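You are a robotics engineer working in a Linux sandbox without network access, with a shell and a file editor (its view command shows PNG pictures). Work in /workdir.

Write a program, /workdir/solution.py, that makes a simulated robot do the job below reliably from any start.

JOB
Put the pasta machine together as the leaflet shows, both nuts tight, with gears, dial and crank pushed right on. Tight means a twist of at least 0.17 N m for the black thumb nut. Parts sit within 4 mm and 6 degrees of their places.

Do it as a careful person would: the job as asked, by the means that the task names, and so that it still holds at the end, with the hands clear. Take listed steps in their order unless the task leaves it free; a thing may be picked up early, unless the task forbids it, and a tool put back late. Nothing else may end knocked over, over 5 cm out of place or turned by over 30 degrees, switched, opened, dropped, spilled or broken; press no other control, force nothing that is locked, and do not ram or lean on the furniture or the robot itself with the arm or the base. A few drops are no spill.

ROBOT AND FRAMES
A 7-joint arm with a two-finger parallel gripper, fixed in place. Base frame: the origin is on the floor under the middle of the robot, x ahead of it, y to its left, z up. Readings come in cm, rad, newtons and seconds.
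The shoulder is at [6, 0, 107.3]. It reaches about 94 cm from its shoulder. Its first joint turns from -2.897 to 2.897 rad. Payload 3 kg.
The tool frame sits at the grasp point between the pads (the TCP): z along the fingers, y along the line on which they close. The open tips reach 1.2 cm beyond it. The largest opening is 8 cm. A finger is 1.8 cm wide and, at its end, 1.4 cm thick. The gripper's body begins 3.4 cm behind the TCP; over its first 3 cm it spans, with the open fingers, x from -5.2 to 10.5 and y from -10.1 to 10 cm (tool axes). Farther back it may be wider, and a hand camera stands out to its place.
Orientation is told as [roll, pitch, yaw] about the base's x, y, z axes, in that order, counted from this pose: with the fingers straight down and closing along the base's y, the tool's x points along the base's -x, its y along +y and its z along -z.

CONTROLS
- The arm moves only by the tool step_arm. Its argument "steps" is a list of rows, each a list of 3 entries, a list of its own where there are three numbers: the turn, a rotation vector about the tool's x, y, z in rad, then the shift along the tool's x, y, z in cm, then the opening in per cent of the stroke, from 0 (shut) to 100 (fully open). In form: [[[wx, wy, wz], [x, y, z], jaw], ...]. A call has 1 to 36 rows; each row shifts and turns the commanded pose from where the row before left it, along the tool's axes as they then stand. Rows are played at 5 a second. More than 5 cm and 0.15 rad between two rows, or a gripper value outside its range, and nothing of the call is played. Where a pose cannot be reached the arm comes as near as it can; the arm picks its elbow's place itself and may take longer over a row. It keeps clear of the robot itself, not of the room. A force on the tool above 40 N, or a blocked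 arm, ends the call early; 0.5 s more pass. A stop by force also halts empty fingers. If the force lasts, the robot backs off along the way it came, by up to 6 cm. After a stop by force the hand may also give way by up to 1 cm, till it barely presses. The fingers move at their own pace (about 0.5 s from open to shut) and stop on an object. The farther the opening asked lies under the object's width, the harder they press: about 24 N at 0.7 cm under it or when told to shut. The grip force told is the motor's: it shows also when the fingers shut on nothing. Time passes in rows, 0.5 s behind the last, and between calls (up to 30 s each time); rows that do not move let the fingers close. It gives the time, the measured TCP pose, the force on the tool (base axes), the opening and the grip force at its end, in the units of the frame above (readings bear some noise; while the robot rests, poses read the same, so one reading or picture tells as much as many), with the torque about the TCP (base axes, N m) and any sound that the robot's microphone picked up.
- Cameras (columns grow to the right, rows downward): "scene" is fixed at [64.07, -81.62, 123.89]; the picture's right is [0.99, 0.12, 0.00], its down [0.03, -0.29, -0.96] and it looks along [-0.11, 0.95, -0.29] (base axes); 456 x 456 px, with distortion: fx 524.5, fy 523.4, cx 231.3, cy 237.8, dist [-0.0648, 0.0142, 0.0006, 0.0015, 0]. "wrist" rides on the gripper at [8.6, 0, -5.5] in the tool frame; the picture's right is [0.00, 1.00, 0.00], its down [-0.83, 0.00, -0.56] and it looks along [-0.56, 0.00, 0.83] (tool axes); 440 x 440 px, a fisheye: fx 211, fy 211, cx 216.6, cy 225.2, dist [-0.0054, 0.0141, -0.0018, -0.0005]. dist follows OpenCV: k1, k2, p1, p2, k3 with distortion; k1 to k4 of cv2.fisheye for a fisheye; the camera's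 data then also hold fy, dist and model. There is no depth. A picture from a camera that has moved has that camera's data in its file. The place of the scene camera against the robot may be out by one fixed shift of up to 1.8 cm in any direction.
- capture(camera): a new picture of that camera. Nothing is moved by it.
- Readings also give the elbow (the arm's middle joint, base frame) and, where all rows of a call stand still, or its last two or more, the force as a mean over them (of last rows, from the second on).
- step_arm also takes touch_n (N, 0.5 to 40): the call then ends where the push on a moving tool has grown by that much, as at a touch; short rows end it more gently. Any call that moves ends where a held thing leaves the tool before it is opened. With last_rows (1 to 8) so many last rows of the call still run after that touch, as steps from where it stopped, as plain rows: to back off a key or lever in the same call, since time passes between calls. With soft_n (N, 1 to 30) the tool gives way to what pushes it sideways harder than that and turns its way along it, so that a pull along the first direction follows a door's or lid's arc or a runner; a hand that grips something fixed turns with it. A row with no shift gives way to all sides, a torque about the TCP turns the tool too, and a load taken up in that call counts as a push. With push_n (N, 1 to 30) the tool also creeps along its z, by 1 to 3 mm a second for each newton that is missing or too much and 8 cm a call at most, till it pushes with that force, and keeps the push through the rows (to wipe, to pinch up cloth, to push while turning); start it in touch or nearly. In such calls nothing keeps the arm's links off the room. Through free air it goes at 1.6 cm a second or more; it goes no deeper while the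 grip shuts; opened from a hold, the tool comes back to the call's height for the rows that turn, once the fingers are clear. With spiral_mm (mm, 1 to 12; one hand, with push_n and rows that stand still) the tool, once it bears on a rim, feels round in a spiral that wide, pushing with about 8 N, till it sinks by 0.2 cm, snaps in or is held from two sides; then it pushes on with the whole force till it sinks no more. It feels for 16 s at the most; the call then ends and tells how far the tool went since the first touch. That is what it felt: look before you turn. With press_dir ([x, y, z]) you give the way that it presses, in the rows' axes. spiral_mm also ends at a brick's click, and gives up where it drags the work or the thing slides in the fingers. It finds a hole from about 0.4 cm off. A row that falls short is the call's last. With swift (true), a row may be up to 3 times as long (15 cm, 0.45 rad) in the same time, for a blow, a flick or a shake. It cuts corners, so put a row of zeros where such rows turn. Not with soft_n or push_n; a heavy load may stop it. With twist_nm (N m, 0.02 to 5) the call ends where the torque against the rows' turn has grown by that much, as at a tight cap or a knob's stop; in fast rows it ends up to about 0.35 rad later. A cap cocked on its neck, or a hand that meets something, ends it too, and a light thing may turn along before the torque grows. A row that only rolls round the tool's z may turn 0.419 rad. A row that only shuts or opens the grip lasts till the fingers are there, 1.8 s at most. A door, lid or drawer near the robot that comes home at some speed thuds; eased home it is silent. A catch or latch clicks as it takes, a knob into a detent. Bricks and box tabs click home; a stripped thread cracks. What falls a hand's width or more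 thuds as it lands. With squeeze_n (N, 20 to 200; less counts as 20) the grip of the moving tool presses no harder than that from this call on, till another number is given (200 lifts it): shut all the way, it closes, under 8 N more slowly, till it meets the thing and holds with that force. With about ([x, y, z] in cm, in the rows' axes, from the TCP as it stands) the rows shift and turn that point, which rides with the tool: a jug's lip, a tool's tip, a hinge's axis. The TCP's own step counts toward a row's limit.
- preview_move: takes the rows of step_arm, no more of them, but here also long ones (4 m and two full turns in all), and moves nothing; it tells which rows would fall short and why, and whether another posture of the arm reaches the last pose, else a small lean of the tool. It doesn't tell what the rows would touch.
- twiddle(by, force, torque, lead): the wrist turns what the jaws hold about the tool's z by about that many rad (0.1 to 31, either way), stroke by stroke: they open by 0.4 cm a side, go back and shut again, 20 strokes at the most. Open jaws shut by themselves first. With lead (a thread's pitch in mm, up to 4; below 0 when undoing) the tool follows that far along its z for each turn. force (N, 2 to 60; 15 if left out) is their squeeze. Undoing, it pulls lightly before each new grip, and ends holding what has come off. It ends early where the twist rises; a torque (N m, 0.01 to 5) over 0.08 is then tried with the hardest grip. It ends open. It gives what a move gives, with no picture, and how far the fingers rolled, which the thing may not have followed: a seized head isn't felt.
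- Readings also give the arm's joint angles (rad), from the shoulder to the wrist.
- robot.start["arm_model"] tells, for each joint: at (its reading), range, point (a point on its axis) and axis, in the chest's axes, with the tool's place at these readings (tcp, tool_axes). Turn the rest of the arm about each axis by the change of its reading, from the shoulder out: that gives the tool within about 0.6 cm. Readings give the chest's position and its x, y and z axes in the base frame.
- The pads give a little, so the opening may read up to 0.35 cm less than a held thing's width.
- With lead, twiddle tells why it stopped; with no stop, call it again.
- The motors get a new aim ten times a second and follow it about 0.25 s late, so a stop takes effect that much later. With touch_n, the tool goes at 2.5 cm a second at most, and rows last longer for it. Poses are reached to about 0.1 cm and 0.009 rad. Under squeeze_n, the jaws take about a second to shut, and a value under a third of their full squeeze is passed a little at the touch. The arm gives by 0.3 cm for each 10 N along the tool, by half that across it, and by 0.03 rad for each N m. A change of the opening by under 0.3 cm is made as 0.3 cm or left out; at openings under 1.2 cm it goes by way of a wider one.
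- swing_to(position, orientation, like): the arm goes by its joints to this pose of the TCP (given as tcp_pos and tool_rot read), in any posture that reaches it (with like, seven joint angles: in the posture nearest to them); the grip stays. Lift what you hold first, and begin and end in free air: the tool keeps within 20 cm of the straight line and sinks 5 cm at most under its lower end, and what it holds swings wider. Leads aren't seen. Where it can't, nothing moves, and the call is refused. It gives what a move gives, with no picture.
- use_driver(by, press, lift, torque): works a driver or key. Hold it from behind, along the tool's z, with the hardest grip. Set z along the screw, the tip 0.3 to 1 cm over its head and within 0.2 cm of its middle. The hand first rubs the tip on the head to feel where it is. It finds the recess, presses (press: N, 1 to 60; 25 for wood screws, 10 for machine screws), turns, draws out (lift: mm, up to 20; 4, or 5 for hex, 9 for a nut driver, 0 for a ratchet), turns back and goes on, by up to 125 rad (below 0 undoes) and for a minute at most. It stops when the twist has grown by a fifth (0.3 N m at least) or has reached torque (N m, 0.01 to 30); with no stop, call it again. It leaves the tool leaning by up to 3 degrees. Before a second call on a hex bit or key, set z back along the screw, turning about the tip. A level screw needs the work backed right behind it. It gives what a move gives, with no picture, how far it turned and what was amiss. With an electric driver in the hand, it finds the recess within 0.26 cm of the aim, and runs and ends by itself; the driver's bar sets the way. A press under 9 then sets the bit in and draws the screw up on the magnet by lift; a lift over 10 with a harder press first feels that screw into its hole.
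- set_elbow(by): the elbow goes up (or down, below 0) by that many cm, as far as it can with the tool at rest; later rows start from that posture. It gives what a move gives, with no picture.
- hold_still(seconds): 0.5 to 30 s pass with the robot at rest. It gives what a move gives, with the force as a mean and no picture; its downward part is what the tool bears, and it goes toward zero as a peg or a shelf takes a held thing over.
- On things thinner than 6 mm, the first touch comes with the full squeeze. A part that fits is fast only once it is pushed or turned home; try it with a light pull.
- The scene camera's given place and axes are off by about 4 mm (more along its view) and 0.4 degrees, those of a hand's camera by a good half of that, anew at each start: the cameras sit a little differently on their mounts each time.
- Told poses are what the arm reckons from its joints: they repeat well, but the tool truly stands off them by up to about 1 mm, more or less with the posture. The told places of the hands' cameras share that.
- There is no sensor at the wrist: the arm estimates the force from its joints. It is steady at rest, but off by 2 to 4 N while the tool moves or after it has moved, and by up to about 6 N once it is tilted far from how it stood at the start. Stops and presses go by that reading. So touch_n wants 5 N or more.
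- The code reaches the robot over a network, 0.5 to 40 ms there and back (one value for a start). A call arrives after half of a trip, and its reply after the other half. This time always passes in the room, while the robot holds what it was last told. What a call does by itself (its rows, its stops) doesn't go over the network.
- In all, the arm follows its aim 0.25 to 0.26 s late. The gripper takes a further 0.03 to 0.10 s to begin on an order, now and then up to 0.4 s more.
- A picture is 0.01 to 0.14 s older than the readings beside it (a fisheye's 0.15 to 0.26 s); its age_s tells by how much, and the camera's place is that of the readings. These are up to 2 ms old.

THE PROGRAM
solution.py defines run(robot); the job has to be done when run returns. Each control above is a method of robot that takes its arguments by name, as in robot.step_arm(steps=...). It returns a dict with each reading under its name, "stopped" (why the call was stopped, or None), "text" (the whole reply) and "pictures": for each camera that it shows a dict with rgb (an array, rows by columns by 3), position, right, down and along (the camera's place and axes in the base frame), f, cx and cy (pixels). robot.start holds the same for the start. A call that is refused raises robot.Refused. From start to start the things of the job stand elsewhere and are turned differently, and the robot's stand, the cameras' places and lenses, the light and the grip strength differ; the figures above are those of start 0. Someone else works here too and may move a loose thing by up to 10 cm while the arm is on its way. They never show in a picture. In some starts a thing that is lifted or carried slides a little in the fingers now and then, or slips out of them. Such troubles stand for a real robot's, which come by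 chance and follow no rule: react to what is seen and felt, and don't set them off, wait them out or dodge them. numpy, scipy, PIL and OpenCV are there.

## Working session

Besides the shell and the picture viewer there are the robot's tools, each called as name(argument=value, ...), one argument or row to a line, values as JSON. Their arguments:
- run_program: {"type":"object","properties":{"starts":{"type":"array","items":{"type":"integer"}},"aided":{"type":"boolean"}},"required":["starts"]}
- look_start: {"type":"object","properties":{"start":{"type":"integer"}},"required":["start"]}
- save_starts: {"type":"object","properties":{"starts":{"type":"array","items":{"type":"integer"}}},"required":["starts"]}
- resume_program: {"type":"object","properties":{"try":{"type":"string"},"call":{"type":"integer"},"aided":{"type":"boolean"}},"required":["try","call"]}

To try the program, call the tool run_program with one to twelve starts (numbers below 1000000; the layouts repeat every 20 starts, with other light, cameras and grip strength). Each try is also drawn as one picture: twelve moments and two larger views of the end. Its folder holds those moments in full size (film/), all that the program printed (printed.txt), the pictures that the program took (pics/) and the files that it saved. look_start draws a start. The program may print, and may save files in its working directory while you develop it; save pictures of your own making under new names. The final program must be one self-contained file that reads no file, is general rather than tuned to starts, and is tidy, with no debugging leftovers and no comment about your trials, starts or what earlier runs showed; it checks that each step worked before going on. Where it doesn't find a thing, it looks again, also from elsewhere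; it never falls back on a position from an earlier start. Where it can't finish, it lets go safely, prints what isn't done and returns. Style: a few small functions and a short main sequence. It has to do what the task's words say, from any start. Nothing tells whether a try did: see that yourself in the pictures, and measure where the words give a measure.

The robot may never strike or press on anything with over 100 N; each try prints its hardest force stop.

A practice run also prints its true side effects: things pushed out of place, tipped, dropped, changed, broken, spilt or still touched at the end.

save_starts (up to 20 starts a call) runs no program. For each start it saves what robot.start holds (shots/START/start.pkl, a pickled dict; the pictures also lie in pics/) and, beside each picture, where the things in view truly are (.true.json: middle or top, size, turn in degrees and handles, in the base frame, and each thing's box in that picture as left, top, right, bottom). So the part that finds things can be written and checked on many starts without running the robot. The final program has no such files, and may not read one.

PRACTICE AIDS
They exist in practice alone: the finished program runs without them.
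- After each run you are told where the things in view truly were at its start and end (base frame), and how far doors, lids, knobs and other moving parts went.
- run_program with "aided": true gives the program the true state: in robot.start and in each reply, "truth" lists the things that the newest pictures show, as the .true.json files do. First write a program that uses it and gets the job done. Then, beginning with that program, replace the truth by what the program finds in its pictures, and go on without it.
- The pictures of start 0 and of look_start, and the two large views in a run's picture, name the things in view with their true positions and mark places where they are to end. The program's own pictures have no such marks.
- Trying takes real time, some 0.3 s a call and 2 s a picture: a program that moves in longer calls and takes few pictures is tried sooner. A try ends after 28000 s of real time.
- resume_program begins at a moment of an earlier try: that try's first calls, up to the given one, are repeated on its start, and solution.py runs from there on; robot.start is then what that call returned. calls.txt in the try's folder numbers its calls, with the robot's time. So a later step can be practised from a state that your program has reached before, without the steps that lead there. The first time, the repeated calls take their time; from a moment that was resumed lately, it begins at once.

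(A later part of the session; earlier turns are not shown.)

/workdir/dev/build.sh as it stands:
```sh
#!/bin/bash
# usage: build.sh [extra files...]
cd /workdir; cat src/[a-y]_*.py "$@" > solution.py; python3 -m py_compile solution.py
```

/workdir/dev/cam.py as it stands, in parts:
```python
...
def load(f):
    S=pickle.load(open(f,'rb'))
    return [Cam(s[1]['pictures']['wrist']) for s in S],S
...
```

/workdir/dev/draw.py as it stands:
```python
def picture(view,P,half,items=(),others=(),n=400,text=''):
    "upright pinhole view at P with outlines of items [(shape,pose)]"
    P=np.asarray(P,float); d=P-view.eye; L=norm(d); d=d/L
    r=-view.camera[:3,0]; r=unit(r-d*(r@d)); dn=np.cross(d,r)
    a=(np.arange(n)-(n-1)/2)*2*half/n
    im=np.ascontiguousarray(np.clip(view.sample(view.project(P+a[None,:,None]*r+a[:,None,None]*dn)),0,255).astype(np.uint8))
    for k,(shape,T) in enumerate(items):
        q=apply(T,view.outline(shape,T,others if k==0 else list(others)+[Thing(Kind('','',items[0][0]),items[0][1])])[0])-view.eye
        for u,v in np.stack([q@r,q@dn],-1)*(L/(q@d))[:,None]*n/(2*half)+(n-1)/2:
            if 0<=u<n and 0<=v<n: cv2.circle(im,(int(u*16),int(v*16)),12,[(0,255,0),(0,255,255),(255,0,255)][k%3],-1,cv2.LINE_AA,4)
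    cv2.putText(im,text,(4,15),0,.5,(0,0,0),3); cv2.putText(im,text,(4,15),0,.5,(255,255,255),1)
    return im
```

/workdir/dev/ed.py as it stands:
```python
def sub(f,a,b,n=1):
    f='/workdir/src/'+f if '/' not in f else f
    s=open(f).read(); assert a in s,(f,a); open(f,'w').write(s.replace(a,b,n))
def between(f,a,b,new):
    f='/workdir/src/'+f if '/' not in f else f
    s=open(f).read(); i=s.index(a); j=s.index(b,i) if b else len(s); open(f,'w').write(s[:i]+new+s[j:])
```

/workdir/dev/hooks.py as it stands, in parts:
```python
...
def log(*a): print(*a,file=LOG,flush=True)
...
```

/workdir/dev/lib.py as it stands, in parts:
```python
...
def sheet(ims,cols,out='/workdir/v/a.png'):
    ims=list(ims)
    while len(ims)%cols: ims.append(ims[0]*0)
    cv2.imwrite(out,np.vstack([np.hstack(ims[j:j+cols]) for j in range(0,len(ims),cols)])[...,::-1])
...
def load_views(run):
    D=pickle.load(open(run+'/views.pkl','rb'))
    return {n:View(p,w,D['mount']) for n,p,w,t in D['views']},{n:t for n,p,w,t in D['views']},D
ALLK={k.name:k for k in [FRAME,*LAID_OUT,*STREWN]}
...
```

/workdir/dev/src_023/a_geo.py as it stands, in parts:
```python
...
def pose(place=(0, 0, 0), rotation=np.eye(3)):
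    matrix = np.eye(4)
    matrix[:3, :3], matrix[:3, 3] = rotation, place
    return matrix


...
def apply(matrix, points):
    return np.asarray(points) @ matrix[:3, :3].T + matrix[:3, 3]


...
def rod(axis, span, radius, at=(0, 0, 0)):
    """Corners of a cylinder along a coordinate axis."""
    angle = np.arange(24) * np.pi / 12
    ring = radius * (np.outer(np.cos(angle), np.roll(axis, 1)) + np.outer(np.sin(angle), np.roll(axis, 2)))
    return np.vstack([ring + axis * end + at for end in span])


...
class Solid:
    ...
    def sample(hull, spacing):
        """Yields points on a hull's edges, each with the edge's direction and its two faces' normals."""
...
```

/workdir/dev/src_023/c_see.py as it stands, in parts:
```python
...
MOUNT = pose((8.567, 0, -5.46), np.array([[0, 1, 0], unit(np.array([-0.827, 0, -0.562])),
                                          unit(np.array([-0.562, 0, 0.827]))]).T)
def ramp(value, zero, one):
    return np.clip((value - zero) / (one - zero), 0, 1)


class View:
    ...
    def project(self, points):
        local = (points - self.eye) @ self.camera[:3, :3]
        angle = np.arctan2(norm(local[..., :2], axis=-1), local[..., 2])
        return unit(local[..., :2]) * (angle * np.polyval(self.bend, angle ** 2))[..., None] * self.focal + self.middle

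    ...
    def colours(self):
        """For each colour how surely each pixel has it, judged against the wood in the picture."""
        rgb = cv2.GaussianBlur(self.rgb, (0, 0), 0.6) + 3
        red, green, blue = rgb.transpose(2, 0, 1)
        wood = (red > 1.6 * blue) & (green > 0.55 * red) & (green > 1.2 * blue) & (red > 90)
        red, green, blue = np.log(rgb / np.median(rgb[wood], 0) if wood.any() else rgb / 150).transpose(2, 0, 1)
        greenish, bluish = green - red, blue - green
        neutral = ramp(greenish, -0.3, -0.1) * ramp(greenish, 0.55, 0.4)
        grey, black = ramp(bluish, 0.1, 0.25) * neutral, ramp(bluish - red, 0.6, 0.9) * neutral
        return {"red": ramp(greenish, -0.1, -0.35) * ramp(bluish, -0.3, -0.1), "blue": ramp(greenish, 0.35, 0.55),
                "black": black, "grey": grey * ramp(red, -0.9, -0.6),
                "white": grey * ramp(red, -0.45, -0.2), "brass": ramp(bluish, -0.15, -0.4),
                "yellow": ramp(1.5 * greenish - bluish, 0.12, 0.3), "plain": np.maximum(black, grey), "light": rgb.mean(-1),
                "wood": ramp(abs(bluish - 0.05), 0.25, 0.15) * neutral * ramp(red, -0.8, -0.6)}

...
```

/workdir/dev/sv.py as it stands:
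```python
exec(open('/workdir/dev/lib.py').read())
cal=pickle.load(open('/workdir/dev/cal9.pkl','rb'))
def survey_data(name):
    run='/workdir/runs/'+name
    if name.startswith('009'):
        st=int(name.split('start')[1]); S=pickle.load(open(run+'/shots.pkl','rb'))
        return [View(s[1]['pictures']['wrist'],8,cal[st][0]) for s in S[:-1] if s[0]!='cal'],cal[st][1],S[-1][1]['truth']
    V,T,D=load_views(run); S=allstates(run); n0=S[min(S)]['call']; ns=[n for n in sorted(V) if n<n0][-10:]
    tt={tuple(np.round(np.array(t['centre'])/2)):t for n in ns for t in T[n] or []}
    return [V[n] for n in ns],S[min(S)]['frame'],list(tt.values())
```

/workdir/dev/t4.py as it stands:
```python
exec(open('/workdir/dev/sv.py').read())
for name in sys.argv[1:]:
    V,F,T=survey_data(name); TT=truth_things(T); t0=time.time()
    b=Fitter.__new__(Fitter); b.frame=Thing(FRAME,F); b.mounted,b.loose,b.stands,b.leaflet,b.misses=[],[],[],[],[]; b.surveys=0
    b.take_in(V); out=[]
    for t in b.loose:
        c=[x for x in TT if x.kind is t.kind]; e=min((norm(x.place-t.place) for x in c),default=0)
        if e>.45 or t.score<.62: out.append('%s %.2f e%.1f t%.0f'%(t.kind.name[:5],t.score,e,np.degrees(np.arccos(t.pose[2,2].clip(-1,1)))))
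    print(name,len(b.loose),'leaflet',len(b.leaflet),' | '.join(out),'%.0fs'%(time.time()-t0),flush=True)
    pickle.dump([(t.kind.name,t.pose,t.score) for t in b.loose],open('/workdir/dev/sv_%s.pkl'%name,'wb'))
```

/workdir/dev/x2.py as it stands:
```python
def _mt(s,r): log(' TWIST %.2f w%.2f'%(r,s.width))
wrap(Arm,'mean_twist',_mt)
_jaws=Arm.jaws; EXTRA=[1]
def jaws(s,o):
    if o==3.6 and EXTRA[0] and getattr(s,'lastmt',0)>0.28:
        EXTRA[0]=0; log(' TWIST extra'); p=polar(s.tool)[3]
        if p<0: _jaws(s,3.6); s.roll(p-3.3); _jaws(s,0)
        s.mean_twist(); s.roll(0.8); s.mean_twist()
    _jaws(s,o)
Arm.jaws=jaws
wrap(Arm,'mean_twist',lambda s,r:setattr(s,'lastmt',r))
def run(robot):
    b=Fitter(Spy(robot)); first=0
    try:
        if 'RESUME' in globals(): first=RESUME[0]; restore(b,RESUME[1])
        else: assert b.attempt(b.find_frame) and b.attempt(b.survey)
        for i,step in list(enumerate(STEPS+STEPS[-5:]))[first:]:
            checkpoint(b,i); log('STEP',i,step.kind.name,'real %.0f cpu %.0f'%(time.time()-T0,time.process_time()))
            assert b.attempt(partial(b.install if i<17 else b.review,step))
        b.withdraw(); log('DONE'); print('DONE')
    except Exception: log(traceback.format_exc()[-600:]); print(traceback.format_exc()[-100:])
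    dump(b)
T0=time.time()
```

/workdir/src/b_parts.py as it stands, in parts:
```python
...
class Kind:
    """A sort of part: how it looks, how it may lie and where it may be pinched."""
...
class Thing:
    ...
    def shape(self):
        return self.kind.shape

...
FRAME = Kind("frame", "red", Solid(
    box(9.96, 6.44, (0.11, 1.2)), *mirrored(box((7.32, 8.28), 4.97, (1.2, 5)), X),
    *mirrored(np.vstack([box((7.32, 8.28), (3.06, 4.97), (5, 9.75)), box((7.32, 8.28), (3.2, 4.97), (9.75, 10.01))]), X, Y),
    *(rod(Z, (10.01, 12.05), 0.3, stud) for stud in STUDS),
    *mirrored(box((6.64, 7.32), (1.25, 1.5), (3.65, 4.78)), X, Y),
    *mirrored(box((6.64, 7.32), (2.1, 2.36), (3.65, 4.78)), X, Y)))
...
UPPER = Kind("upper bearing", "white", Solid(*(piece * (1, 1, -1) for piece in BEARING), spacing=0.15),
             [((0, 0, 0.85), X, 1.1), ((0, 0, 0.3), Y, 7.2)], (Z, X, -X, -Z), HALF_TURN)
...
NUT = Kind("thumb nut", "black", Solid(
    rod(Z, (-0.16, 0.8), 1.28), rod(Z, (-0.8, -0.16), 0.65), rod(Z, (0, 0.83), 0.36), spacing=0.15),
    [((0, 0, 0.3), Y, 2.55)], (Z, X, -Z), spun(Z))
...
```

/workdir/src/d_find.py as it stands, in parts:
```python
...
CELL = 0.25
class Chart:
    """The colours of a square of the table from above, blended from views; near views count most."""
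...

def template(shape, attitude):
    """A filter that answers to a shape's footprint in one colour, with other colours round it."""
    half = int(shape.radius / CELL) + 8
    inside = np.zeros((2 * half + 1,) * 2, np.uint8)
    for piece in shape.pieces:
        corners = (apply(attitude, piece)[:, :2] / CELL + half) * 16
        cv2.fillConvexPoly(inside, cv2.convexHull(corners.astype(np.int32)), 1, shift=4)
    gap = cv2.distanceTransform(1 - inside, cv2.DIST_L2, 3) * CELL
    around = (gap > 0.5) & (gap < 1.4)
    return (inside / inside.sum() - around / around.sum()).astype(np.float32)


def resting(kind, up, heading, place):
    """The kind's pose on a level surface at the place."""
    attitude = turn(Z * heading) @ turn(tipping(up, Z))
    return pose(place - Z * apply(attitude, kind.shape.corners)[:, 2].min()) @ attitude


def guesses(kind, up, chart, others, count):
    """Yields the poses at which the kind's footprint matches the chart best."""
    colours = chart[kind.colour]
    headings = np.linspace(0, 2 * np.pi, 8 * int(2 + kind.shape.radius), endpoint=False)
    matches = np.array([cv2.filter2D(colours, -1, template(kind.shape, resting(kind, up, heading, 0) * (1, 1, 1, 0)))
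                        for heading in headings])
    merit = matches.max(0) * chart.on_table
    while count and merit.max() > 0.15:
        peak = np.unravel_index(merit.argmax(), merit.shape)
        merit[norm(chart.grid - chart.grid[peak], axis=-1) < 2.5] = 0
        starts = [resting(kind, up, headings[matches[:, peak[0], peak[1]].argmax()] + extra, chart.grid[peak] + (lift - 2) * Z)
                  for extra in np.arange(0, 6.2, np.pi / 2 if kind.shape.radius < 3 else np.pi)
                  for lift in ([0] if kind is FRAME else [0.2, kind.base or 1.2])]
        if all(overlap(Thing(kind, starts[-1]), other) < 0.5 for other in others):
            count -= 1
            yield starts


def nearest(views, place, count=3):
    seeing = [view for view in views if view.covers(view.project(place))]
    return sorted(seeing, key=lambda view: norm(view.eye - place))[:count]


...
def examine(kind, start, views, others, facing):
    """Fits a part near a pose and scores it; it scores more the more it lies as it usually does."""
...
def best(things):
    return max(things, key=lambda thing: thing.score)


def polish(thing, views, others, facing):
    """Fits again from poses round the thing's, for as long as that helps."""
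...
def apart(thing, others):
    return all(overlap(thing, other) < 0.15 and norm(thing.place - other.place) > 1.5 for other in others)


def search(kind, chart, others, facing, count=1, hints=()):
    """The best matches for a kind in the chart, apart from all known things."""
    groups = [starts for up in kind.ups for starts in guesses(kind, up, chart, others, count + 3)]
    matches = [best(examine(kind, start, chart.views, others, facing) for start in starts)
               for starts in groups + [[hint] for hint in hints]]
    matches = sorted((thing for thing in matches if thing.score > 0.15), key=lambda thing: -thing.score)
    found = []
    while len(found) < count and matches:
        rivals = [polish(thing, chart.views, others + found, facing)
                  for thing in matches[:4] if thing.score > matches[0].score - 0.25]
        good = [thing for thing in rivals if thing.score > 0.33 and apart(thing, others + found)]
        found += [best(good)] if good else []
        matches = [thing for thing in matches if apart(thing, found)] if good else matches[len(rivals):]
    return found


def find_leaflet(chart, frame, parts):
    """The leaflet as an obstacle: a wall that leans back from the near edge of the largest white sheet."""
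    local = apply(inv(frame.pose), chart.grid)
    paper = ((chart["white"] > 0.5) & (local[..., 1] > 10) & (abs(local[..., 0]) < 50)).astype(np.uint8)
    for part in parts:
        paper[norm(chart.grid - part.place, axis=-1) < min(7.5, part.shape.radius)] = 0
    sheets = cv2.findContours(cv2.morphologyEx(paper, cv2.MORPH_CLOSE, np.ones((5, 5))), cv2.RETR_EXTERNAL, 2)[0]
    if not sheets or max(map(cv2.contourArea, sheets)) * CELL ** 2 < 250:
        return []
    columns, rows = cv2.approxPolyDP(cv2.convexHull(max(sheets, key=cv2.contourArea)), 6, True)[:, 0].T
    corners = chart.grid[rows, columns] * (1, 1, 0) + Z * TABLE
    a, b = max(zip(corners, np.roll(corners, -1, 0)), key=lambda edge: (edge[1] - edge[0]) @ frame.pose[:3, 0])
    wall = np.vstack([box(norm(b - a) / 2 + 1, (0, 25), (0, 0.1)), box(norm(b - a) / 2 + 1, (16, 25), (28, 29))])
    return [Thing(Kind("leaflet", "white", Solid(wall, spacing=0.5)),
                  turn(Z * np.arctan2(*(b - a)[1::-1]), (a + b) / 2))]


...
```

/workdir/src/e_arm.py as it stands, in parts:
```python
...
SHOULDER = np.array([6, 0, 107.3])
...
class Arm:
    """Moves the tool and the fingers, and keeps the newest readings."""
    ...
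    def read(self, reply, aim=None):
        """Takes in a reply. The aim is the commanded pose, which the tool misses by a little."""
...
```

View /workdir/v/a.png

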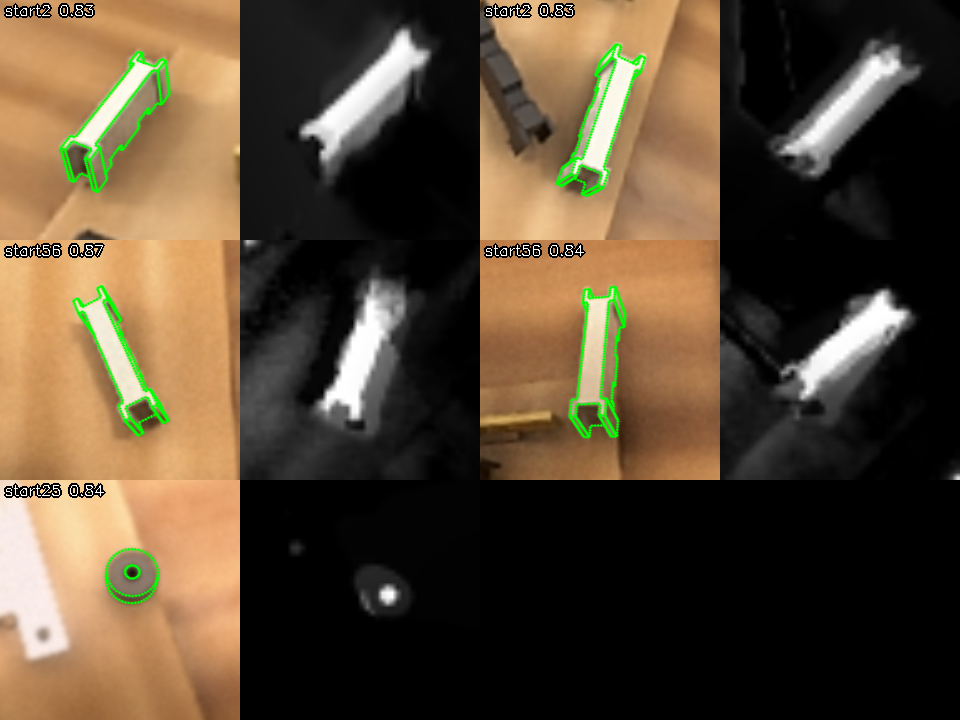

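```bash
cd /workdir; python3 - <<'P'
exec(open('/workdir/dev/ed.py').read())
sub('c_see.py','''"black": black, "grey"''','''"black": np.maximum(black, 0.6 * grey * ramp(red, 0, -0.2)), "grey"''')
between('d_find.py','def search','def find_leaflet','''def winners(matches, count, views, others, facing):
    """Polishes the best matches and picks good ones that lie apart from each other and from all known things."""
    found, matches = [], sorted((thing for thing in matches if thing.score > 0.15), key=lambda thing: -thing.score)
    while len(found) < count and matches:
        rivals = [polish(thing, views, others + found, facing) for thing in matches[:4] if thing.score > matches[0].score - 0.25]
        good = [thing for thing in rivals if thing.score > 0.33 and apart(thing, others + found)]
        found += [best(good)] if good else []
        matches = [thing for thing in matches if apart(thing, found)] if good else matches[len(rivals):]
    return found


def search(kind, chart, others, facing, count=1, hints=()):
    """The best matches for a kind in the chart. While they are poor, it tries again from shifted guesses."""
    groups = [starts for up in kind.ups for starts in guesses(kind, up, chart, others, count + 3)] + [[hint] for hint in hints]
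    found = []
    for shifts in ([0 * X], rod(Z, [0], 0.9)[::4]):
        matches = [best(examine(kind, pose(shift) @ start, chart.views, others, facing) for start, shift in product(starts, shifts))
                   for starts in groups]
        found = winners(found + matches, count, chart.views, others, facing)
        if sum(thing.score > 0.68 for thing in found) == count:
            break
    return found


''')
P
export OMP_NUM_THREADS=1 OPENBLAS_NUM_THREADS=1; (python3 dev/t4.py 023_start25 009_start{2,8} > dev/o1.txt 2>&1 &  python3 dev/t4.py 023_start56 023_start30 020_start22 > dev/o2.txt 2>&1; wait); cat dev/o1.txt dev/o2.txt
```

```text
023_start25 17 leaflet 1 gear 0.58 e0.4 t0 | thumb 0.50 e0.0 t1 150s
009_start2 17 leaflet 1 upper 0.54 e0.7 t82 150s
009_start8 17 leaflet 1 thumb 0.60 e0.0 t83 | thumb 0.54 e0.0 t68 112s
023_start56 17 leaflet 1  130s
023_start30 17 leaflet 1 rolle 0.72 e0.6 t6 120s
020_start22 17 leaflet 1  98s
```

```bash
cd /workdir; cat > dev/t11.py <<'P'
exec(open('/workdir/dev/sv.py').read())
for name,kind in (('009_start2',UPPER),('023_start25',NUT)):
    V,F,T=survey_data(name); fr=Thing(FRAME,F); ch=Chart(V,fr.place,60)
    L=[Thing(ALLK[k],p,s) for k,p,s in pickle.load(open('/workdir/dev/sv_%s.pkl'%name,'rb'))]
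    print([(t.place,round(t.score,2)) for t in L if t.kind is kind])
    oth=[fr]+[t for t in L if t.kind is not kind and t.kind is not NUT]; oth+=find_leaflet(ch,fr,oth[1:9])
    for up in kind.ups[:2]:
        for st in guesses(kind,up,ch,oth,5):
            e=best(examine(kind,s,V,oth,F[:3,0]) for s in st); e2=best(examine(kind,pose(d)@s,V,oth,F[:3,0]) for s in st for d in rod(Z,[0],.9)[::4])
            print(up,st[-1][:3,3],'%.2f %.2f'%(e.score,e2.score),e2.place,e2.pose[2,:3],[apart(e2,[o]) or o.kind.name for o in oth if not apart(e2,[o])])
P
python3 dev/t11.py
```

```text
[(array([13.037, 71.13 , 76.648]), np.float64(0.83)), (array([22.624, 50.185, 76.895]), np.float64(0.54))]
[0. 0. 1.] [13.316 72.479 76.93 ] 0.60 0.74 [12.973 71.197 76.557] [-0.029 -0.01   1.   ] []
[0. 0. 1.] [60.316  9.229 76.93 ] 0.54 0.53 [60.872  8.39  75.82 ] [ 0.006 -0.039  0.999] ['cover']
[0. 0. 1.] [61.816  6.979 76.93 ] 0.56 0.68 [62.297  6.06  76.955] [0.022 0.08  0.997] ['cover']
[0. 0. 1.] [66.816  5.229 76.93 ] 0.39 0.44 [65.961  5.123 76.971] [ 0.088 -0.008  0.996] ['cover']
[0. 0. 1.] [63.566 11.229 76.93 ] 0.41 0.39 [63.158 11.893 76.946] [ 0.155 -0.014  0.988] ['cover']
[1. 0. 0.] [66.566  5.229 76.52 ] 0.44 0.43 [65.804  5.107 76.484] [ 0.995 -0.092  0.022] ['cover']
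[1. 0. 0.] [13.316 72.229 76.52 ] 0.42 0.49 [12.795 71.371 76.511] [ 0.993  0.003 -0.119] []
[1. 0. 0.] [22.316 50.979 76.52 ] 0.38 0.45 [22.617 50.144 76.795] [0.994 0.029 0.101] []
[1. 0. 0.] [47.816 48.479 76.52 ] 0.28 0.39 [47.442 47.829 76.353] [ 0.999 -0.02  -0.029] []
[1. 0. 0.] [44.316 48.479 76.52 ] 0.19 0.31 [44.806 48.3   76.636] [ 0.999 -0.047 -0.001] []
[(array([66.925,  0.475, 75.945]), np.float64(0.87)), (array([ 6.203, 51.11 , 76.503]), np.float64(0.5))]
[0. 0. 1.] [66.887  0.453 76.5  ] 0.84 0.30 [67.361 -0.327 75.593] [-0.033 -0.012  0.999] []
[0. 0. 1.] [ 6.637 51.953 76.5  ] 0.38 0.48 [ 6.207 51.109 76.513] [-0.003 -0.013  1.   ] []
[0. 0. 1.] [108.137   5.953  76.5  ] 0.29 0.36 [107.819   5.274  75.366] [0.013 0.023 1.   ] []
[0. 0. 1.] [ 8.387 49.953 76.5  ] 0.24 0.25 [ 9.017 49.187 76.782] [-0.031 -0.021  0.999] []
[0. 0. 1.] [ 5.137 53.953 76.5  ] 0.21 0.29 [ 4.741 53.47  75.407] [-0.018 -0.008  1.   ] []
[1. 0. 0.] [66.887  0.453 76.98 ] 0.48 0.48 [67.407  0.89  75.942] [ 0.998 -0.003  0.066] []
[1. 0. 0.] [ 4.887 53.953 76.98 ] 0.37 0.34 [ 5.723 53.202 76.911] [ 0.999  0.003 -0.033] []
[1. 0. 0.] [ 60.887 -11.047  76.98 ] 0.33 0.27 [ 61.889 -11.174  77.031] [ 0.998 -0.002  0.056] []
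[1. 0. 0.] [ 6.637 51.953 76.98 ] 0.47 0.39 [ 6.332 51.18  76.947] [ 0.994 -0.    -0.109] []
[1. 0. 0.] [37.137 -8.047 76.98 ] 0.22 0.36 [36.572 -8.192 75.803] [ 0.999 -0.001 -0.032] []
```

```bash
cd /workdir; cat > dev/t12.py <<'P'
exec(open('/workdir/dev/sv.py').read())
ims=[]
for name in ('023_start25','023_start41','023_start56'):
    V,F,T=survey_data(name); ch=Chart(V,F[:3,3],60)
    ims.append((np.dstack([ch['wood'].clip(0,1)*.8,ch['black'].clip(0,1),ch.on_table*.5])*255).astype(np.uint8)[::-1])
    if name=='023_start25':
        for v in nearest(V,np.array([78.6,1.8,76.7]),5):
            p=v.project(np.array([[[78.6+.8,1.8,76.7],[78.6-.8,1.8,76.7],[78.6+3,1.8,75.3]]])); print(norm(v.eye-(78.6,1.8,76.7)).round(),v.sample(p)[0].round(),v.sample(p,'black'),v.sample(p,'grey'),v.sample(p,'white'))
sheet(ims,3)
P
python3 dev/t12.py | tr -d '\n'
```

```text
27.0 [[148. 126. 112.] [137. 118. 104.] [219. 156. 109.]] [[0.539 0.6   0.   ]] [[ 1.     1.    -0.001]] [[ 1.001  0.795 -0.001]]35.0 [[ 98.  82.  70.] [ 98.  82.  71.] [226. 154.  96.]] [[1.011 1.    0.   ]] [[0.378 0.346 0.   ]] [[0. 0. 0.]]41.0 [[ 95.  71.  57.] [ 93.  75.  66.] [203. 141.  95.]] [[0.023 0.273 0.   ]] [[0.044 0.464 0.   ]] [[0.008 0.077 0.   ]]46.0 [[46. 33. 28.] [47. 33. 25.] [45. 33. 27.]] [[1. 1. 1.]] [[0. 0. 0.]] [[0. 0. 0.]]59.0 [[120.  86.  59.] [ 91.  69.  56.] [155. 106.  70.]] [[ 0.274  1.022 -0.041]] [[ 0.242  0.255 -0.015]] [[0.014 0.    0.   ]]
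```

View /workdir/v/a.png

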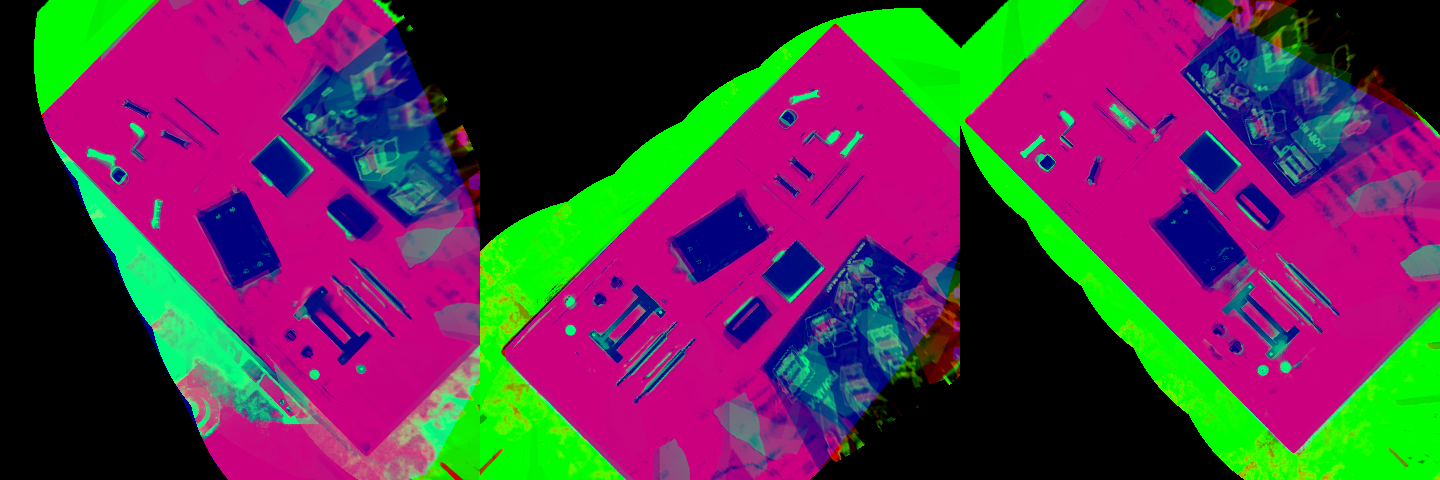

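```bash
cd /workdir; cat > dev/t13.py <<'P'
exec(open('/workdir/dev/lib.py').read())
for name in ('023_start25','023_start41','023_start56','023_start30','020_start22'):
    V,T,D=load_views('/workdir/runs/'+name); a=[]
    for n,v in V.items():
        rgb = cv2.GaussianBlur(v.rgb, (0, 0), 0.6) + 3
        red, green, blue = rgb.transpose(2, 0, 1)
        wood = (red > 1.6 * blue) & (green > 0.55 * red) & (green > 1.2 * blue) & (red > 90)
        w2=wood&(red>.65*np.percentile(red[wood],95))
        a.append([*np.median(rgb[wood],0),*np.median(rgb[w2],0)])
    print(name,np.percentile(a,[0,5,50,100],axis=0).round().astype(int).tolist())
P
python3 dev/t13.py
```

```text
023_start25 [[140, 102, 75, 187, 130, 84], [182, 127, 80, 202, 141, 89], [207, 143, 91, 224, 157, 101], [237, 164, 104, 245, 172, 116]]
023_start41 [[152, 105, 66, 160, 112, 70], [191, 137, 88, 194, 140, 90], [214, 153, 98, 218, 158, 102], [240, 174, 115, 243, 177, 117]]
023_start56 [[172, 119, 73, 185, 130, 80], [178, 123, 78, 191, 135, 85], [200, 141, 89, 212, 150, 95], [231, 161, 102, 237, 167, 112]]
023_start30 [[152, 105, 68, 158, 111, 73], [190, 136, 88, 198, 142, 93], [208, 149, 99, 214, 154, 102], [235, 172, 114, 239, 175, 116]]
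020_start22 [[145, 103, 69, 178, 126, 80], [172, 122, 77, 185, 132, 85], [191, 136, 87, 201, 145, 94], [219, 157, 102, 237, 178, 116]]
```

```bash
cd /workdir; python3 - <<'P'
exec(open('/workdir/dev/ed.py').read())
sub('c_see.py','''        red, green, blue = np.log(rgb / np.median(rgb[wood], 0) if wood.any() else rgb / 150).transpose(2, 0, 1)
''','''        lit = wood & (red > 0.65 * np.percentile(red[wood], 95)) if wood.any() else ~wood
        red, green, blue = np.log(rgb / np.median(rgb[lit], 0)).transpose(2, 0, 1)
''')
between('d_find.py','def template','def resting','''def footprint(pieces, corner, size):
    """Convex pieces as seen from above, in a square of cells that begins at the corner."""
    inside = np.zeros((size, size), np.uint8)
    for piece in pieces:
        cv2.fillConvexPoly(inside, cv2.convexHull(((piece[:, :2] - corner) / CELL * 16).astype(np.int32)), 1, shift=4)
    return inside


def template(shape, attitude):
    """A filter that answers to a shape's footprint in one colour, with other colours round it."""
    half = int(shape.radius / CELL) + 8
    inside = footprint([piece @ attitude[:3, :3].T for piece in shape.pieces], -half * CELL, 2 * half + 1)
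    gap = cv2.distanceTransform(1 - inside, cv2.DIST_L2, 3) * CELL
    around = (gap > 0.5) & (gap < 1.4)
    return (inside / inside.sum() - around / around.sum()).astype(np.float32)


''')
sub('d_find.py'," * (1, 1, 1, 0)))\n","))\n")
sub('d_find.py','''    merit = matches.max(0) * chart.on_table
''','''    known = [apply(other.pose, piece) for other in others for piece in other.shape.pieces]
    taken = footprint([piece for piece in known if piece[:, 2].max() > chart.floor + 1.5], chart.grid[0, 0, :2], len(colours))
    merit = matches.max(0) * chart.on_table * (1 - 0.65 * cv2.dilate(taken, np.ones((3, 3))))
''')
P
export OMP_NUM_THREADS=1 OPENBLAS_NUM_THREADS=1; (python3 dev/t4.py 023_start25 009_start{2,8} 023_start41 > dev/o1.txt 2>&1 &  python3 dev/t4.py 023_start56 023_start30 020_start22 009_start16 > dev/o2.txt 2>&1; wait); cat dev/o1.txt dev/o2.txt
```

```text
023_start25 17 leaflet 1 gear 0.58 e0.4 t0 136s
009_start2 17 leaflet 1 thumb 0.60 e0.0 t95 | thumb 0.57 e0.0 t156 101s
009_start8 16 leaflet 1 thumb 0.60 e0.0 t83 105s
023_start41 17 leaflet 1  73s
023_start56 17 leaflet 1  111s
023_start30 17 leaflet 1 rolle 0.72 e0.6 t6 103s
020_start22 17 leaflet 1  76s
009_start16 17 leaflet 1  68s
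```

```bash
cd /workdir; head -16 runs/023_start30/log.txt | cut -c1-110; cat > dev/t14.py <<'P'
exec(open('/workdir/dev/lib.py').read())
V,T,D=load_views('/workdir/runs/023_start30'); ns=sorted(V)[:4]
for v in V.values(): v.camera=v.tool@MOUNT
print(D['frame'][:3,3],[(t.place,t.score) for t in search(FRAME,Chart([V[ns[0]]],SHOULDER+30*X,65),[],0*X)])
print([(t.place,t.score) for t in search(FRAME,Chart([V[n] for n in ns[1:3]],D['frame'][:3,3],24),[],0*X)])
P
python3 dev/t14.py
```

```text
   2 t10 22  [ 35.4   29.92 100.98] F [ 0.1 -0.6  2.6] w 8.0 0.0 
   4 t12 9  [ 43.85  38.43 100.97] F [ 0.9 -0.3  1.4] w 8.0 0.0 
 SETBACK the frame is not in sight
   6 t18 5  [ 43.84  38.43 100.97] F [ 1.1 -0.5  1.2] w 8.0 0.0 
   7 t20 7 8 [ 43.85  38.43 104.91] F [ 0.  -0.6  0.9] w 8.0 0.0 
   9 t25 7  [ 35.62  29.58 100.59] F [ 0.  -0.1  1.2] w 8.0 0.1 
   11 t26 6  [ 43.99  38.12 100.63] F [-0.3  0.2  0.3] w 8.0 0.1 
   13 t34 18  [43.01 32.9  91.6 ] F [0.9 0.  0.1] w 8.0 0.0 
   15 t38 19  [35.47 32.36 94.3 ] F [ 0.3 -1.1  0.4] w 8.0 0.1 
   17 t42 19  [39.37 37.79 92.4 ] F [ 0.8 -1.2  0. ] w 8.0 0.2 
   18 t44 3 8 [39.36 37.77 91.41] F [ 0.2  0.5 -0.6] w 8.0 0.0 
 frame [40.89 35.22 74.48] [ -0.1  -0.1 -64.3] D [ 0.01  0.1  -0.22]
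   20 t52 19  [30.54 30.24 96.95] F [ 0.8 -0.8  2.8] w 8.0 0.1 
   22 t55 14  [21.43 49.14 96.99] F [-0.1 -0.5  0.2] w 8.0 0.1 
   24 t58 11  [12.29 67.99 96.92] F [ 0.4 -0.5 -0.4] w 8.0 0.1 
   26 t61 10  [30.23 69.82 96.97] F [ 0.6 -0.5  1.4] w 8.0 0.0 
[40.875 35.197 74.482] [(array([40.653, 35.258, 74.481]), np.float64(0.7577055665532711))]
[(array([40.712, 35.055, 74.194]), np.float64(0.5631149525484097))]
```

```bash
cd /workdir
dev/build.sh dev/draw.py dev/hooks.py dev/x2.py
```

```text
(no output)
```

run_program(
  starts=[26,28,31,39,45,61],
  aided=true,
)

```text
start 26: the program ran to its end; ended at 452 s after 137 calls; force stops 0; side effects: pm pan is still touched; picture: runs/026_start26/film.png
truly, at the start (base frame, cm): pasta machine frame middle [52.6, 38.1, 80.6], turned -62.0 degrees; lower bearing middle [37.5, 57.7, 76.5], turned 168.0 degrees; upper bearing middle [31.5, 75.1, 76.5], turned 169.0 degrees; roller wiper middle [40.3, 65.1, 76.4], turned -45.0 degrees; pasta roller middle [82.7, 21.3, 76.9], turned -133.0 degrees; brass gear middle [65.1, 14.1, 76.9], turned 132.0 degrees; lower bearing middle [29.5, 44.6, 76.5], turned -112.0 degrees; upper bearing middle [14.4, 57.9, 76.4], turned 88.0 degrees; roller wiper middle [43.8, 68.6, 76.4], turned -45.0 degrees; pasta roller middle [87.0, 25.5, 76.9], turned -133.0 degrees; brass gear middle [69.4, 9.9, 76.9], turned 132.0 degrees; thickness dial middle [23.1, 55.4, 77.2], turned 130.0 degrees; pasta crank middle [28.3, 63.5, 76.9], turned -135.0 degrees; roller cover middle [75.3, 16.7, 76.4], turned -45.0 degrees; feed hopper middle [73.9, 44.2, 77.2], turned -45.0 degrees; flour catcher middle [62.2, 55.9, 76.6], turned -45.0 degrees
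truly, at the end (base frame, cm): pasta machine frame middle [52.6, 38.1, 80.6], turned -62.0 degrees; lower bearing middle [37.5, 57.7, 76.5], turned 168.0 degrees; upper bearing middle [31.5, 75.1, 76.5], turned 169.0 degrees; roller wiper middle [40.3, 65.1, 76.4], turned -45.0 degrees; pasta roller middle [82.7, 21.3, 76.9], turned -133.0 degrees; brass gear middle [65.1, 14.1, 76.9], turned 132.0 degrees; lower bearing middle [29.5, 44.6, 76.5], turned -112.0 degrees; upper bearing middle [14.4, 57.9, 76.4], turned 88.0 degrees; roller wiper middle [43.8, 68.6, 76.4], turned -45.0 degrees; pasta roller middle [87.0, 25.5, 76.9], turned -133.0 degrees; brass gear middle [69.4, 9.9, 76.9], turned 132.0 degrees; thickness dial middle [23.1, 55.4, 77.2], turned 130.0 degrees; pasta crank middle [28.3, 63.5, 76.9], turned -135.0 degrees; roller cover middle [75.3, 16.7, 76.4], turned -45.0 degrees; feed hopper middle [73.9, 44.2, 77.2], turned -45.0 degrees; flour catcher middle [62.0, 56.3, 76.6], turned -45.0 degrees
Setback: the flour catcher is not seated
Setback: the flour catcher has moved
Setback: the flour catcher is not seated
Setback: something is in the way
Setback: something is in the way
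 b.review,step))
           ~~~~~~~~~^^^^^^^^^^^^^^^^^^^^^^^^^^^^^^^^^^^^^^^^^^^^^^^
AssertionError

start 28: the program ran to its end; ended at 2187 s after 946 calls; force stops 0; side effects: none; picture: runs/026_start28/film.png
truly, at the start (base frame, cm): pasta machine frame middle [45.7, 39.3, 80.6], turned -30.0 degrees; lower bearing middle [25.8, 78.9, 76.5], turned 113.0 degrees; upper bearing middle [27.1, 63.0, 76.5], turned -47.0 degrees; roller wiper middle [31.6, 69.9, 76.4], turned -47.0 degrees; pasta roller middle [74.2, 22.7, 76.9], turned -136.0 degrees; brass gear middle [56.3, 16.3, 76.9], turned 129.0 degrees; lower bearing middle [23.9, 52.5, 76.5], turned -47.0 degrees; upper bearing middle [10.3, 64.1, 76.5], turned 123.0 degrees; roller wiper middle [35.3, 73.3, 76.4], turned -47.0 degrees; pasta roller middle [78.7, 26.8, 76.9], turned -136.0 degrees; brass gear middle [60.4, 11.9, 76.9], turned 129.0 degrees; thickness dial middle [14.0, 61.0, 77.2], turned 133.0 degrees; pasta crank middle [19.6, 68.8, 76.9], turned -137.0 degrees; roller cover middle [66.6, 18.5, 76.4], turned -47.0 degrees; feed hopper middle [63.3, 47.7, 77.2], turned -45.0 degrees; flour catcher middle [51.6, 59.4, 76.6], turned -45.0 degrees
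truly, at the end (base frame, cm): pasta machine frame middle [45.5, 39.1, 80.6], turned -30.0 degrees; lower bearing middle [52.3, 35.2, 80.7], turned -30.0 degrees; upper bearing middle [38.8, 43.0, 83.2], turned 150.0 degrees; roller wiper middle [46.4, 40.7, 79.4], turned -30.0 degrees; pasta roller middle [45.0, 37.9, 81.9], turned -120.0 degrees; brass gear middle [56.3, 16.3, 76.9], turned 125.0 degrees; lower bearing middle [38.8, 43.0, 80.7], turned -30.0 degrees; upper bearing middle [52.3, 35.2, 83.2], turned 150.0 degrees; roller wiper middle [44.6, 37.5, 79.4], turned -30.0 degrees; pasta roller middle [46.3, 40.2, 81.9], turned -120.0 degrees; brass gear middle [60.4, 11.9, 76.9], turned 130.0 degrees; thickness dial middle [14.0, 61.0, 77.2], turned 58.0 degrees; pasta crank middle [19.6, 68.8, 76.9], turned -137.0 degrees; roller cover middle [45.6, 39.0, 84.8], turned -30.0 degrees; flour catcher middle [45.4, 38.8, 77.0], turned -30.0 degrees; black thumb nut middle [50.2, 31.6, 85.8], turned -97.0 degrees
Setback: the lower bearing has moved
Setback: the lower bearing does not go in
Setback: the frame is not where it was
Setback: the thumb nut can't be gripped as it lies
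Setback: the thumb nut can't be gripped as it lies
Setback: the thumb nut can't be gripped as it lies
Setback: the thumb nut can't be gripped as it lies
Setback: the thumb nut can't be gripped as it lies
 b.review,step))
           ~~~~~~~~~^^^^^^^^^^^^^^^^^^^^^^^^^^^^^^^^^^^^^^^^^^^^^^^
AssertionError

start 31: the program ran to its end; ended at 1513 s after 578 calls; force stops 1, the hardest at 40 N; side effects: none; picture: runs/026_start31/film.png
truly, at the start (base frame, cm): pasta machine frame middle [34.3, 32.9, 80.6], turned -62.0 degrees; lower bearing middle [16.4, 47.0, 76.5], turned 46.0 degrees; upper bearing middle [19.0, 52.9, 76.5], turned 41.0 degrees; roller wiper middle [23.8, 62.5, 76.4], turned -47.0 degrees; pasta roller middle [71.2, 13.7, 76.9], turned -159.0 degrees; brass gear middle [52.2, 14.9, 76.9], turned 106.0 degrees; lower bearing middle [16.0, 38.0, 75.3], turned 59.0 degrees; upper bearing middle [14.0, 69.9, 76.5], turned -175.0 degrees; roller wiper middle [27.4, 65.9, 76.4], turned -47.0 degrees; pasta roller middle [76.9, 15.6, 76.9], turned -159.0 degrees; brass gear middle [54.2, 9.3, 76.9], turned 106.0 degrees; thickness dial middle [6.2, 53.5, 77.2], turned 127.0 degrees; pasta crank middle [11.7, 61.4, 76.9], turned -137.0 degrees; roller cover middle [62.5, 12.8, 76.4], turned -71.0 degrees; feed hopper middle [56.2, 40.7, 77.2], turned -45.0 degrees; flour catcher middle [44.5, 52.3, 76.6], turned -45.0 degrees
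truly, at the end (base frame, cm): pasta machine frame middle [34.4, 32.9, 80.6], turned -62.0 degrees; lower bearing middle [30.8, 39.8, 80.7], turned 118.0 degrees; upper bearing middle [19.0, 52.9, 76.5], turned 41.0 degrees; lower bearing middle [16.2, 37.9, 75.3], turned 131.0 degrees; upper bearing middle [14.0, 69.9, 76.5], turned -175.0 degrees; roller wiper middle [32.8, 32.1, 79.4], turned -62.0 degrees; thickness dial middle [6.2, 53.5, 77.2], turned 124.0 degrees; pasta crank middle [11.7, 61.4, 76.9], turned -137.0 degrees; feed hopper middle [56.2, 40.7, 77.2], turned -45.0 degrees; flour catcher middle [34.1, 32.8, 77.0], turned -62.0 degrees; black thumb nut middle [52.9, -0.5, 75.5], turned -170.0 degrees; black thumb nut middle [61.2, -2.3, 76.0], turned 108.0 degrees; first pasta machine board middle [16.9, 58.8, 75.5], turned -47.0 degrees; third pasta machine board middle [49.9, 47.0, 74.9], turned -45.0 degrees
Setback: the wiper is not seated
Setback: the lower bearing can't be gripped as it lies
Setback: the lower bearing can't be gripped as it lies
Setback: the lower bearing can't be gripped as it lies
Setback: the lower bearing can't be gripped as it lies
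Setback: the lower bearing can't be gripped as it lies
 b.review,step))
           ~~~~~~~~~^^^^^^^^^^^^^^^^^^^^^^^^^^^^^^^^^^^^^^^^^^^^^^^
AssertionError

start 39: the program ran to its end; ended at 1506 s after 625 calls; force stops 0; side effects: none; picture: runs/026_start39/film.png
truly, at the start (base frame, cm): pasta machine frame middle [33.3, 40.4, 80.6], turned -48.0 degrees; lower bearing middle [-0.1, 52.4, 76.5], turned 115.0 degrees; upper bearing middle [7.1, 58.4, 76.5], turned 117.0 degrees; roller wiper middle [16.0, 68.8, 76.4], turned -44.0 degrees; pasta roller middle [57.6, 23.7, 76.9], turned -133.0 degrees; brass gear middle [40.1, 16.4, 76.9], turned 132.0 degrees; lower bearing middle [8.2, 52.5, 76.5], turned 138.0 degrees; upper bearing middle [15.9, 57.9, 76.5], turned -44.0 degrees; roller wiper middle [19.5, 72.5, 76.4], turned -44.0 degrees; pasta roller middle [61.8, 28.0, 76.9], turned -133.0 degrees; brass gear middle [44.3, 12.2, 76.9], turned 132.0 degrees; thickness dial middle [-1.0, 58.8, 77.2], turned 131.0 degrees; pasta crank middle [4.0, 67.0, 76.9], turned -134.0 degrees; roller cover middle [50.2, 19.1, 76.4], turned -45.0 degrees; feed hopper middle [51.9, 47.5, 77.2], turned 130.0 degrees; flour catcher middle [37.5, 59.4, 76.6], turned -45.0 degrees
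truly, at the end (base frame, cm): pasta machine frame middle [33.2, 40.3, 80.6], turned -49.0 degrees; lower bearing middle [38.3, 34.4, 80.7], turned -49.0 degrees; upper bearing middle [38.2, 34.4, 83.2], turned 131.0 degrees; pasta roller middle [32.2, 39.4, 81.9], turned 41.0 degrees; brass gear middle [40.0, 16.4, 76.9], turned 141.0 degrees; lower bearing middle [28.1, 46.2, 80.7], turned 131.0 degrees; upper bearing middle [28.1, 46.2, 83.2], turned 131.0 degrees; pasta roller middle [34.3, 41.1, 81.9], turned -139.0 degrees; brass gear middle [44.3, 12.2, 76.9], turned 150.0 degrees; thickness dial middle [-1.0, 58.8, 77.2], turned 125.0 degrees; pasta crank middle [4.0, 67.0, 76.9], turned -134.0 degrees; roller cover middle [33.2, 40.2, 84.8], turned -49.0 degrees; feed hopper middle [51.9, 47.5, 77.2], turned 130.0 degrees; flour catcher middle [32.9, 40.1, 77.0], turned -49.0 degrees; black thumb nut middle [13.2, 42.7, 75.7], turned -44.0 degrees; black thumb nut middle [35.2, 31.7, 85.8], turned 63.0 degrees
Setback: the thumb nut is not in the fingers
Setback: something is in the way
Setback: it found no way there; nothing moved
Setback: the thumb nut has moved
Setback: the thumb nut can't be gripped as it lies
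 b.review,step))
           ~~~~~~~~~^^^^^^^^^^^^^^^^^^^^^^^^^^^^^^^^^^^^^^^^^^^^^^^
AssertionError

start 45: the program ran to its end; ended at 1956 s after 851 calls; force stops 0; side effects: pm gear0 on the floor; picture: runs/026_start45/film.png
truly, at the start (base frame, cm): pasta machine frame middle [48.5, 34.2, 80.6], turned -63.0 degrees; lower bearing middle [13.7, 55.1, 76.5], turned -108.0 degrees; upper bearing middle [22.6, 66.7, 76.5], turned -117.0 degrees; roller wiper middle [34.4, 61.4, 76.4], turned -40.0 degrees; pasta roller middle [78.8, 17.3, 76.9], turned -133.0 degrees; brass gear middle [61.2, 10.2, 76.9], turned 132.0 degrees; lower bearing middle [27.6, 40.7, 76.5], turned 173.0 degrees; upper bearing middle [32.0, 59.4, 76.5], turned -116.0 degrees; roller wiper middle [37.6, 65.2, 76.4], turned -40.0 degrees; pasta roller middle [83.1, 21.6, 76.9], turned -133.0 degrees; brass gear middle [65.5, 5.9, 76.9], turned 132.0 degrees; thickness dial middle [18.2, 50.1, 77.2], turned 138.0 degrees; pasta crank middle [22.6, 58.7, 76.9], turned -130.0 degrees; roller cover middle [71.4, 12.7, 76.4], turned -45.0 degrees; feed hopper middle [75.4, 39.4, 77.2], turned 137.0 degrees; flour catcher middle [58.7, 52.3, 76.6], turned -45.0 degrees
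truly, at the end (base frame, cm): pasta machine frame middle [48.4, 34.2, 80.6], turned -63.0 degrees; lower bearing middle [52.0, 27.3, 80.7], turned 117.0 degrees; upper bearing middle [44.9, 41.3, 83.3], turned 117.0 degrees; pasta roller middle [47.7, 34.2, 80.9], turned 14.0 degrees; lower bearing middle [31.4, 42.3, 75.9], turned 140.0 degrees; upper bearing middle [51.9, 27.4, 83.3], turned 117.0 degrees; roller wiper middle [46.7, 33.5, 79.4], turned -63.0 degrees; brass gear middle [53.9, 26.4, 82.1], turned -151.0 degrees; thickness dial middle [18.2, 50.1, 77.2], turned -166.0 degrees; pasta crank middle [22.6, 58.7, 76.9], turned -130.0 degrees; roller cover middle [48.4, 34.2, 84.8], turned -63.0 degrees; feed hopper middle [48.4, 34.3, 86.2], turned 117.0 degrees; flour catcher middle [48.1, 34.1, 77.0], turned -63.0 degrees; black thumb nut middle [48.3, 25.4, 85.8], turned -176.0 degrees; black thumb nut middle [48.5, 43.1, 85.8], turned -85.0 degrees; first pasta machine board middle [28.1, 56.9, 75.5], turned -40.0 degrees
Setback: stopped in row 7: the held thing left the tool; the commanded pose is now the measured one
Setback: the lower bearing can't be gripped as it lies
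Setback: the lower bearing can't be gripped as it lies
Setback: the lower bearing can't be gripped as it lies
Setback: the upper bearing can't be gripped as it lies
Setback: the upper bearing can't be gripped as it lies
Setback: something is in the way
Setback: the gear is not where it was
Setback: the gear can't be gripped as it lies
Setback: the gear can't be gripped as it lies
Setback: the gear can't be gripped as it lies
Setback: the gear can't be gripped as it lies
Setback: the gear can't be gripped as it lies
 b.review,step))
           ~~~~~~~~~^^^^^^^^^^^^^^^^^^^^^^^^^^^^^^^^^^^^^^^^^^^^^^^
AssertionError

start 61: the program ran to its end; ended at 2135 s after 940 calls; force stops 0; side effects: none; picture: runs/026_start61/film.png
truly, at the start (base frame, cm): pasta machine frame middle [38.0, -26.2, 80.6], turned -147.0 degrees; lower bearing middle [70.9, -2.6, 76.5], turned -39.0 degrees; upper bearing middle [58.2, -8.7, 76.5], turned -131.0 degrees; roller wiper middle [65.6, -12.4, 76.4], turned -131.0 degrees; pasta roller middle [19.4, -54.4, 76.9], turned 138.0 degrees; brass gear middle [11.9, -37.0, 76.9], turned 43.0 degrees; lower bearing middle [59.2, 9.4, 76.5], turned 105.0 degrees; upper bearing middle [54.6, -12.8, 76.5], turned -131.0 degrees; roller wiper middle [69.4, -15.7, 76.4], turned -131.0 degrees; pasta roller middle [23.7, -58.6, 76.9], turned 138.0 degrees; brass gear middle [7.7, -41.3, 76.9], turned 43.0 degrees; thickness dial middle [54.8, 4.1, 77.2], turned 47.0 degrees; pasta crank middle [63.2, -0.6, 76.9], turned 139.0 degrees; roller cover middle [14.6, -47.1, 76.4], turned -134.0 degrees; feed hopper middle [44.2, -45.6, 77.2], turned -135.0 degrees; flour catcher middle [55.9, -34.0, 76.6], turned -135.0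 degrees
truly, at the end (base frame, cm): pasta machine frame middle [37.9, -26.2, 80.6], turned -145.0 degrees; brass gear middle [12.0, -36.9, 76.9], turned 34.0 degrees; lower bearing middle [31.5, -30.6, 80.7], turned 35.0 degrees; upper bearing middle [31.5, -30.6, 83.2], turned 35.0 degrees; roller wiper middle [36.9, -24.7, 79.4], turned -146.0 degrees; pasta roller middle [38.6, -27.3, 81.9], turned 125.0 degrees; brass gear middle [7.8, -41.2, 76.9], turned 34.0 degrees; roller cover middle [37.9, -26.3, 84.8], turned -145.0 degrees; feed hopper middle [44.2, -45.6, 77.2], turned -135.0 degrees; flour catcher middle [37.7, -25.8, 77.0], turned -146.0 degrees; black thumb nut middle [-0.1, -42.0, 75.7], turned -132.0 degrees; second pasta machine board middle [15.1, -50.2, 75.4], turned -134.0 degrees
Setback: the upper bearing has moved
Setback: the thumb nut can't be gripped as it lies
Setback: the thumb nut can't be gripped as it lies
Setback: the thumb nut can't be gripped as it lies
Setback: the thumb nut can't be gripped as it lies
Setback: the thumb nut can't be gripped as it lies
 b.review,step))
           ~~~~~~~~~^^^^^^^^^^^^^^^^^^^^^^^^^^^^^^^^^^^^^^^^^^^^^^^
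AssertionError
```

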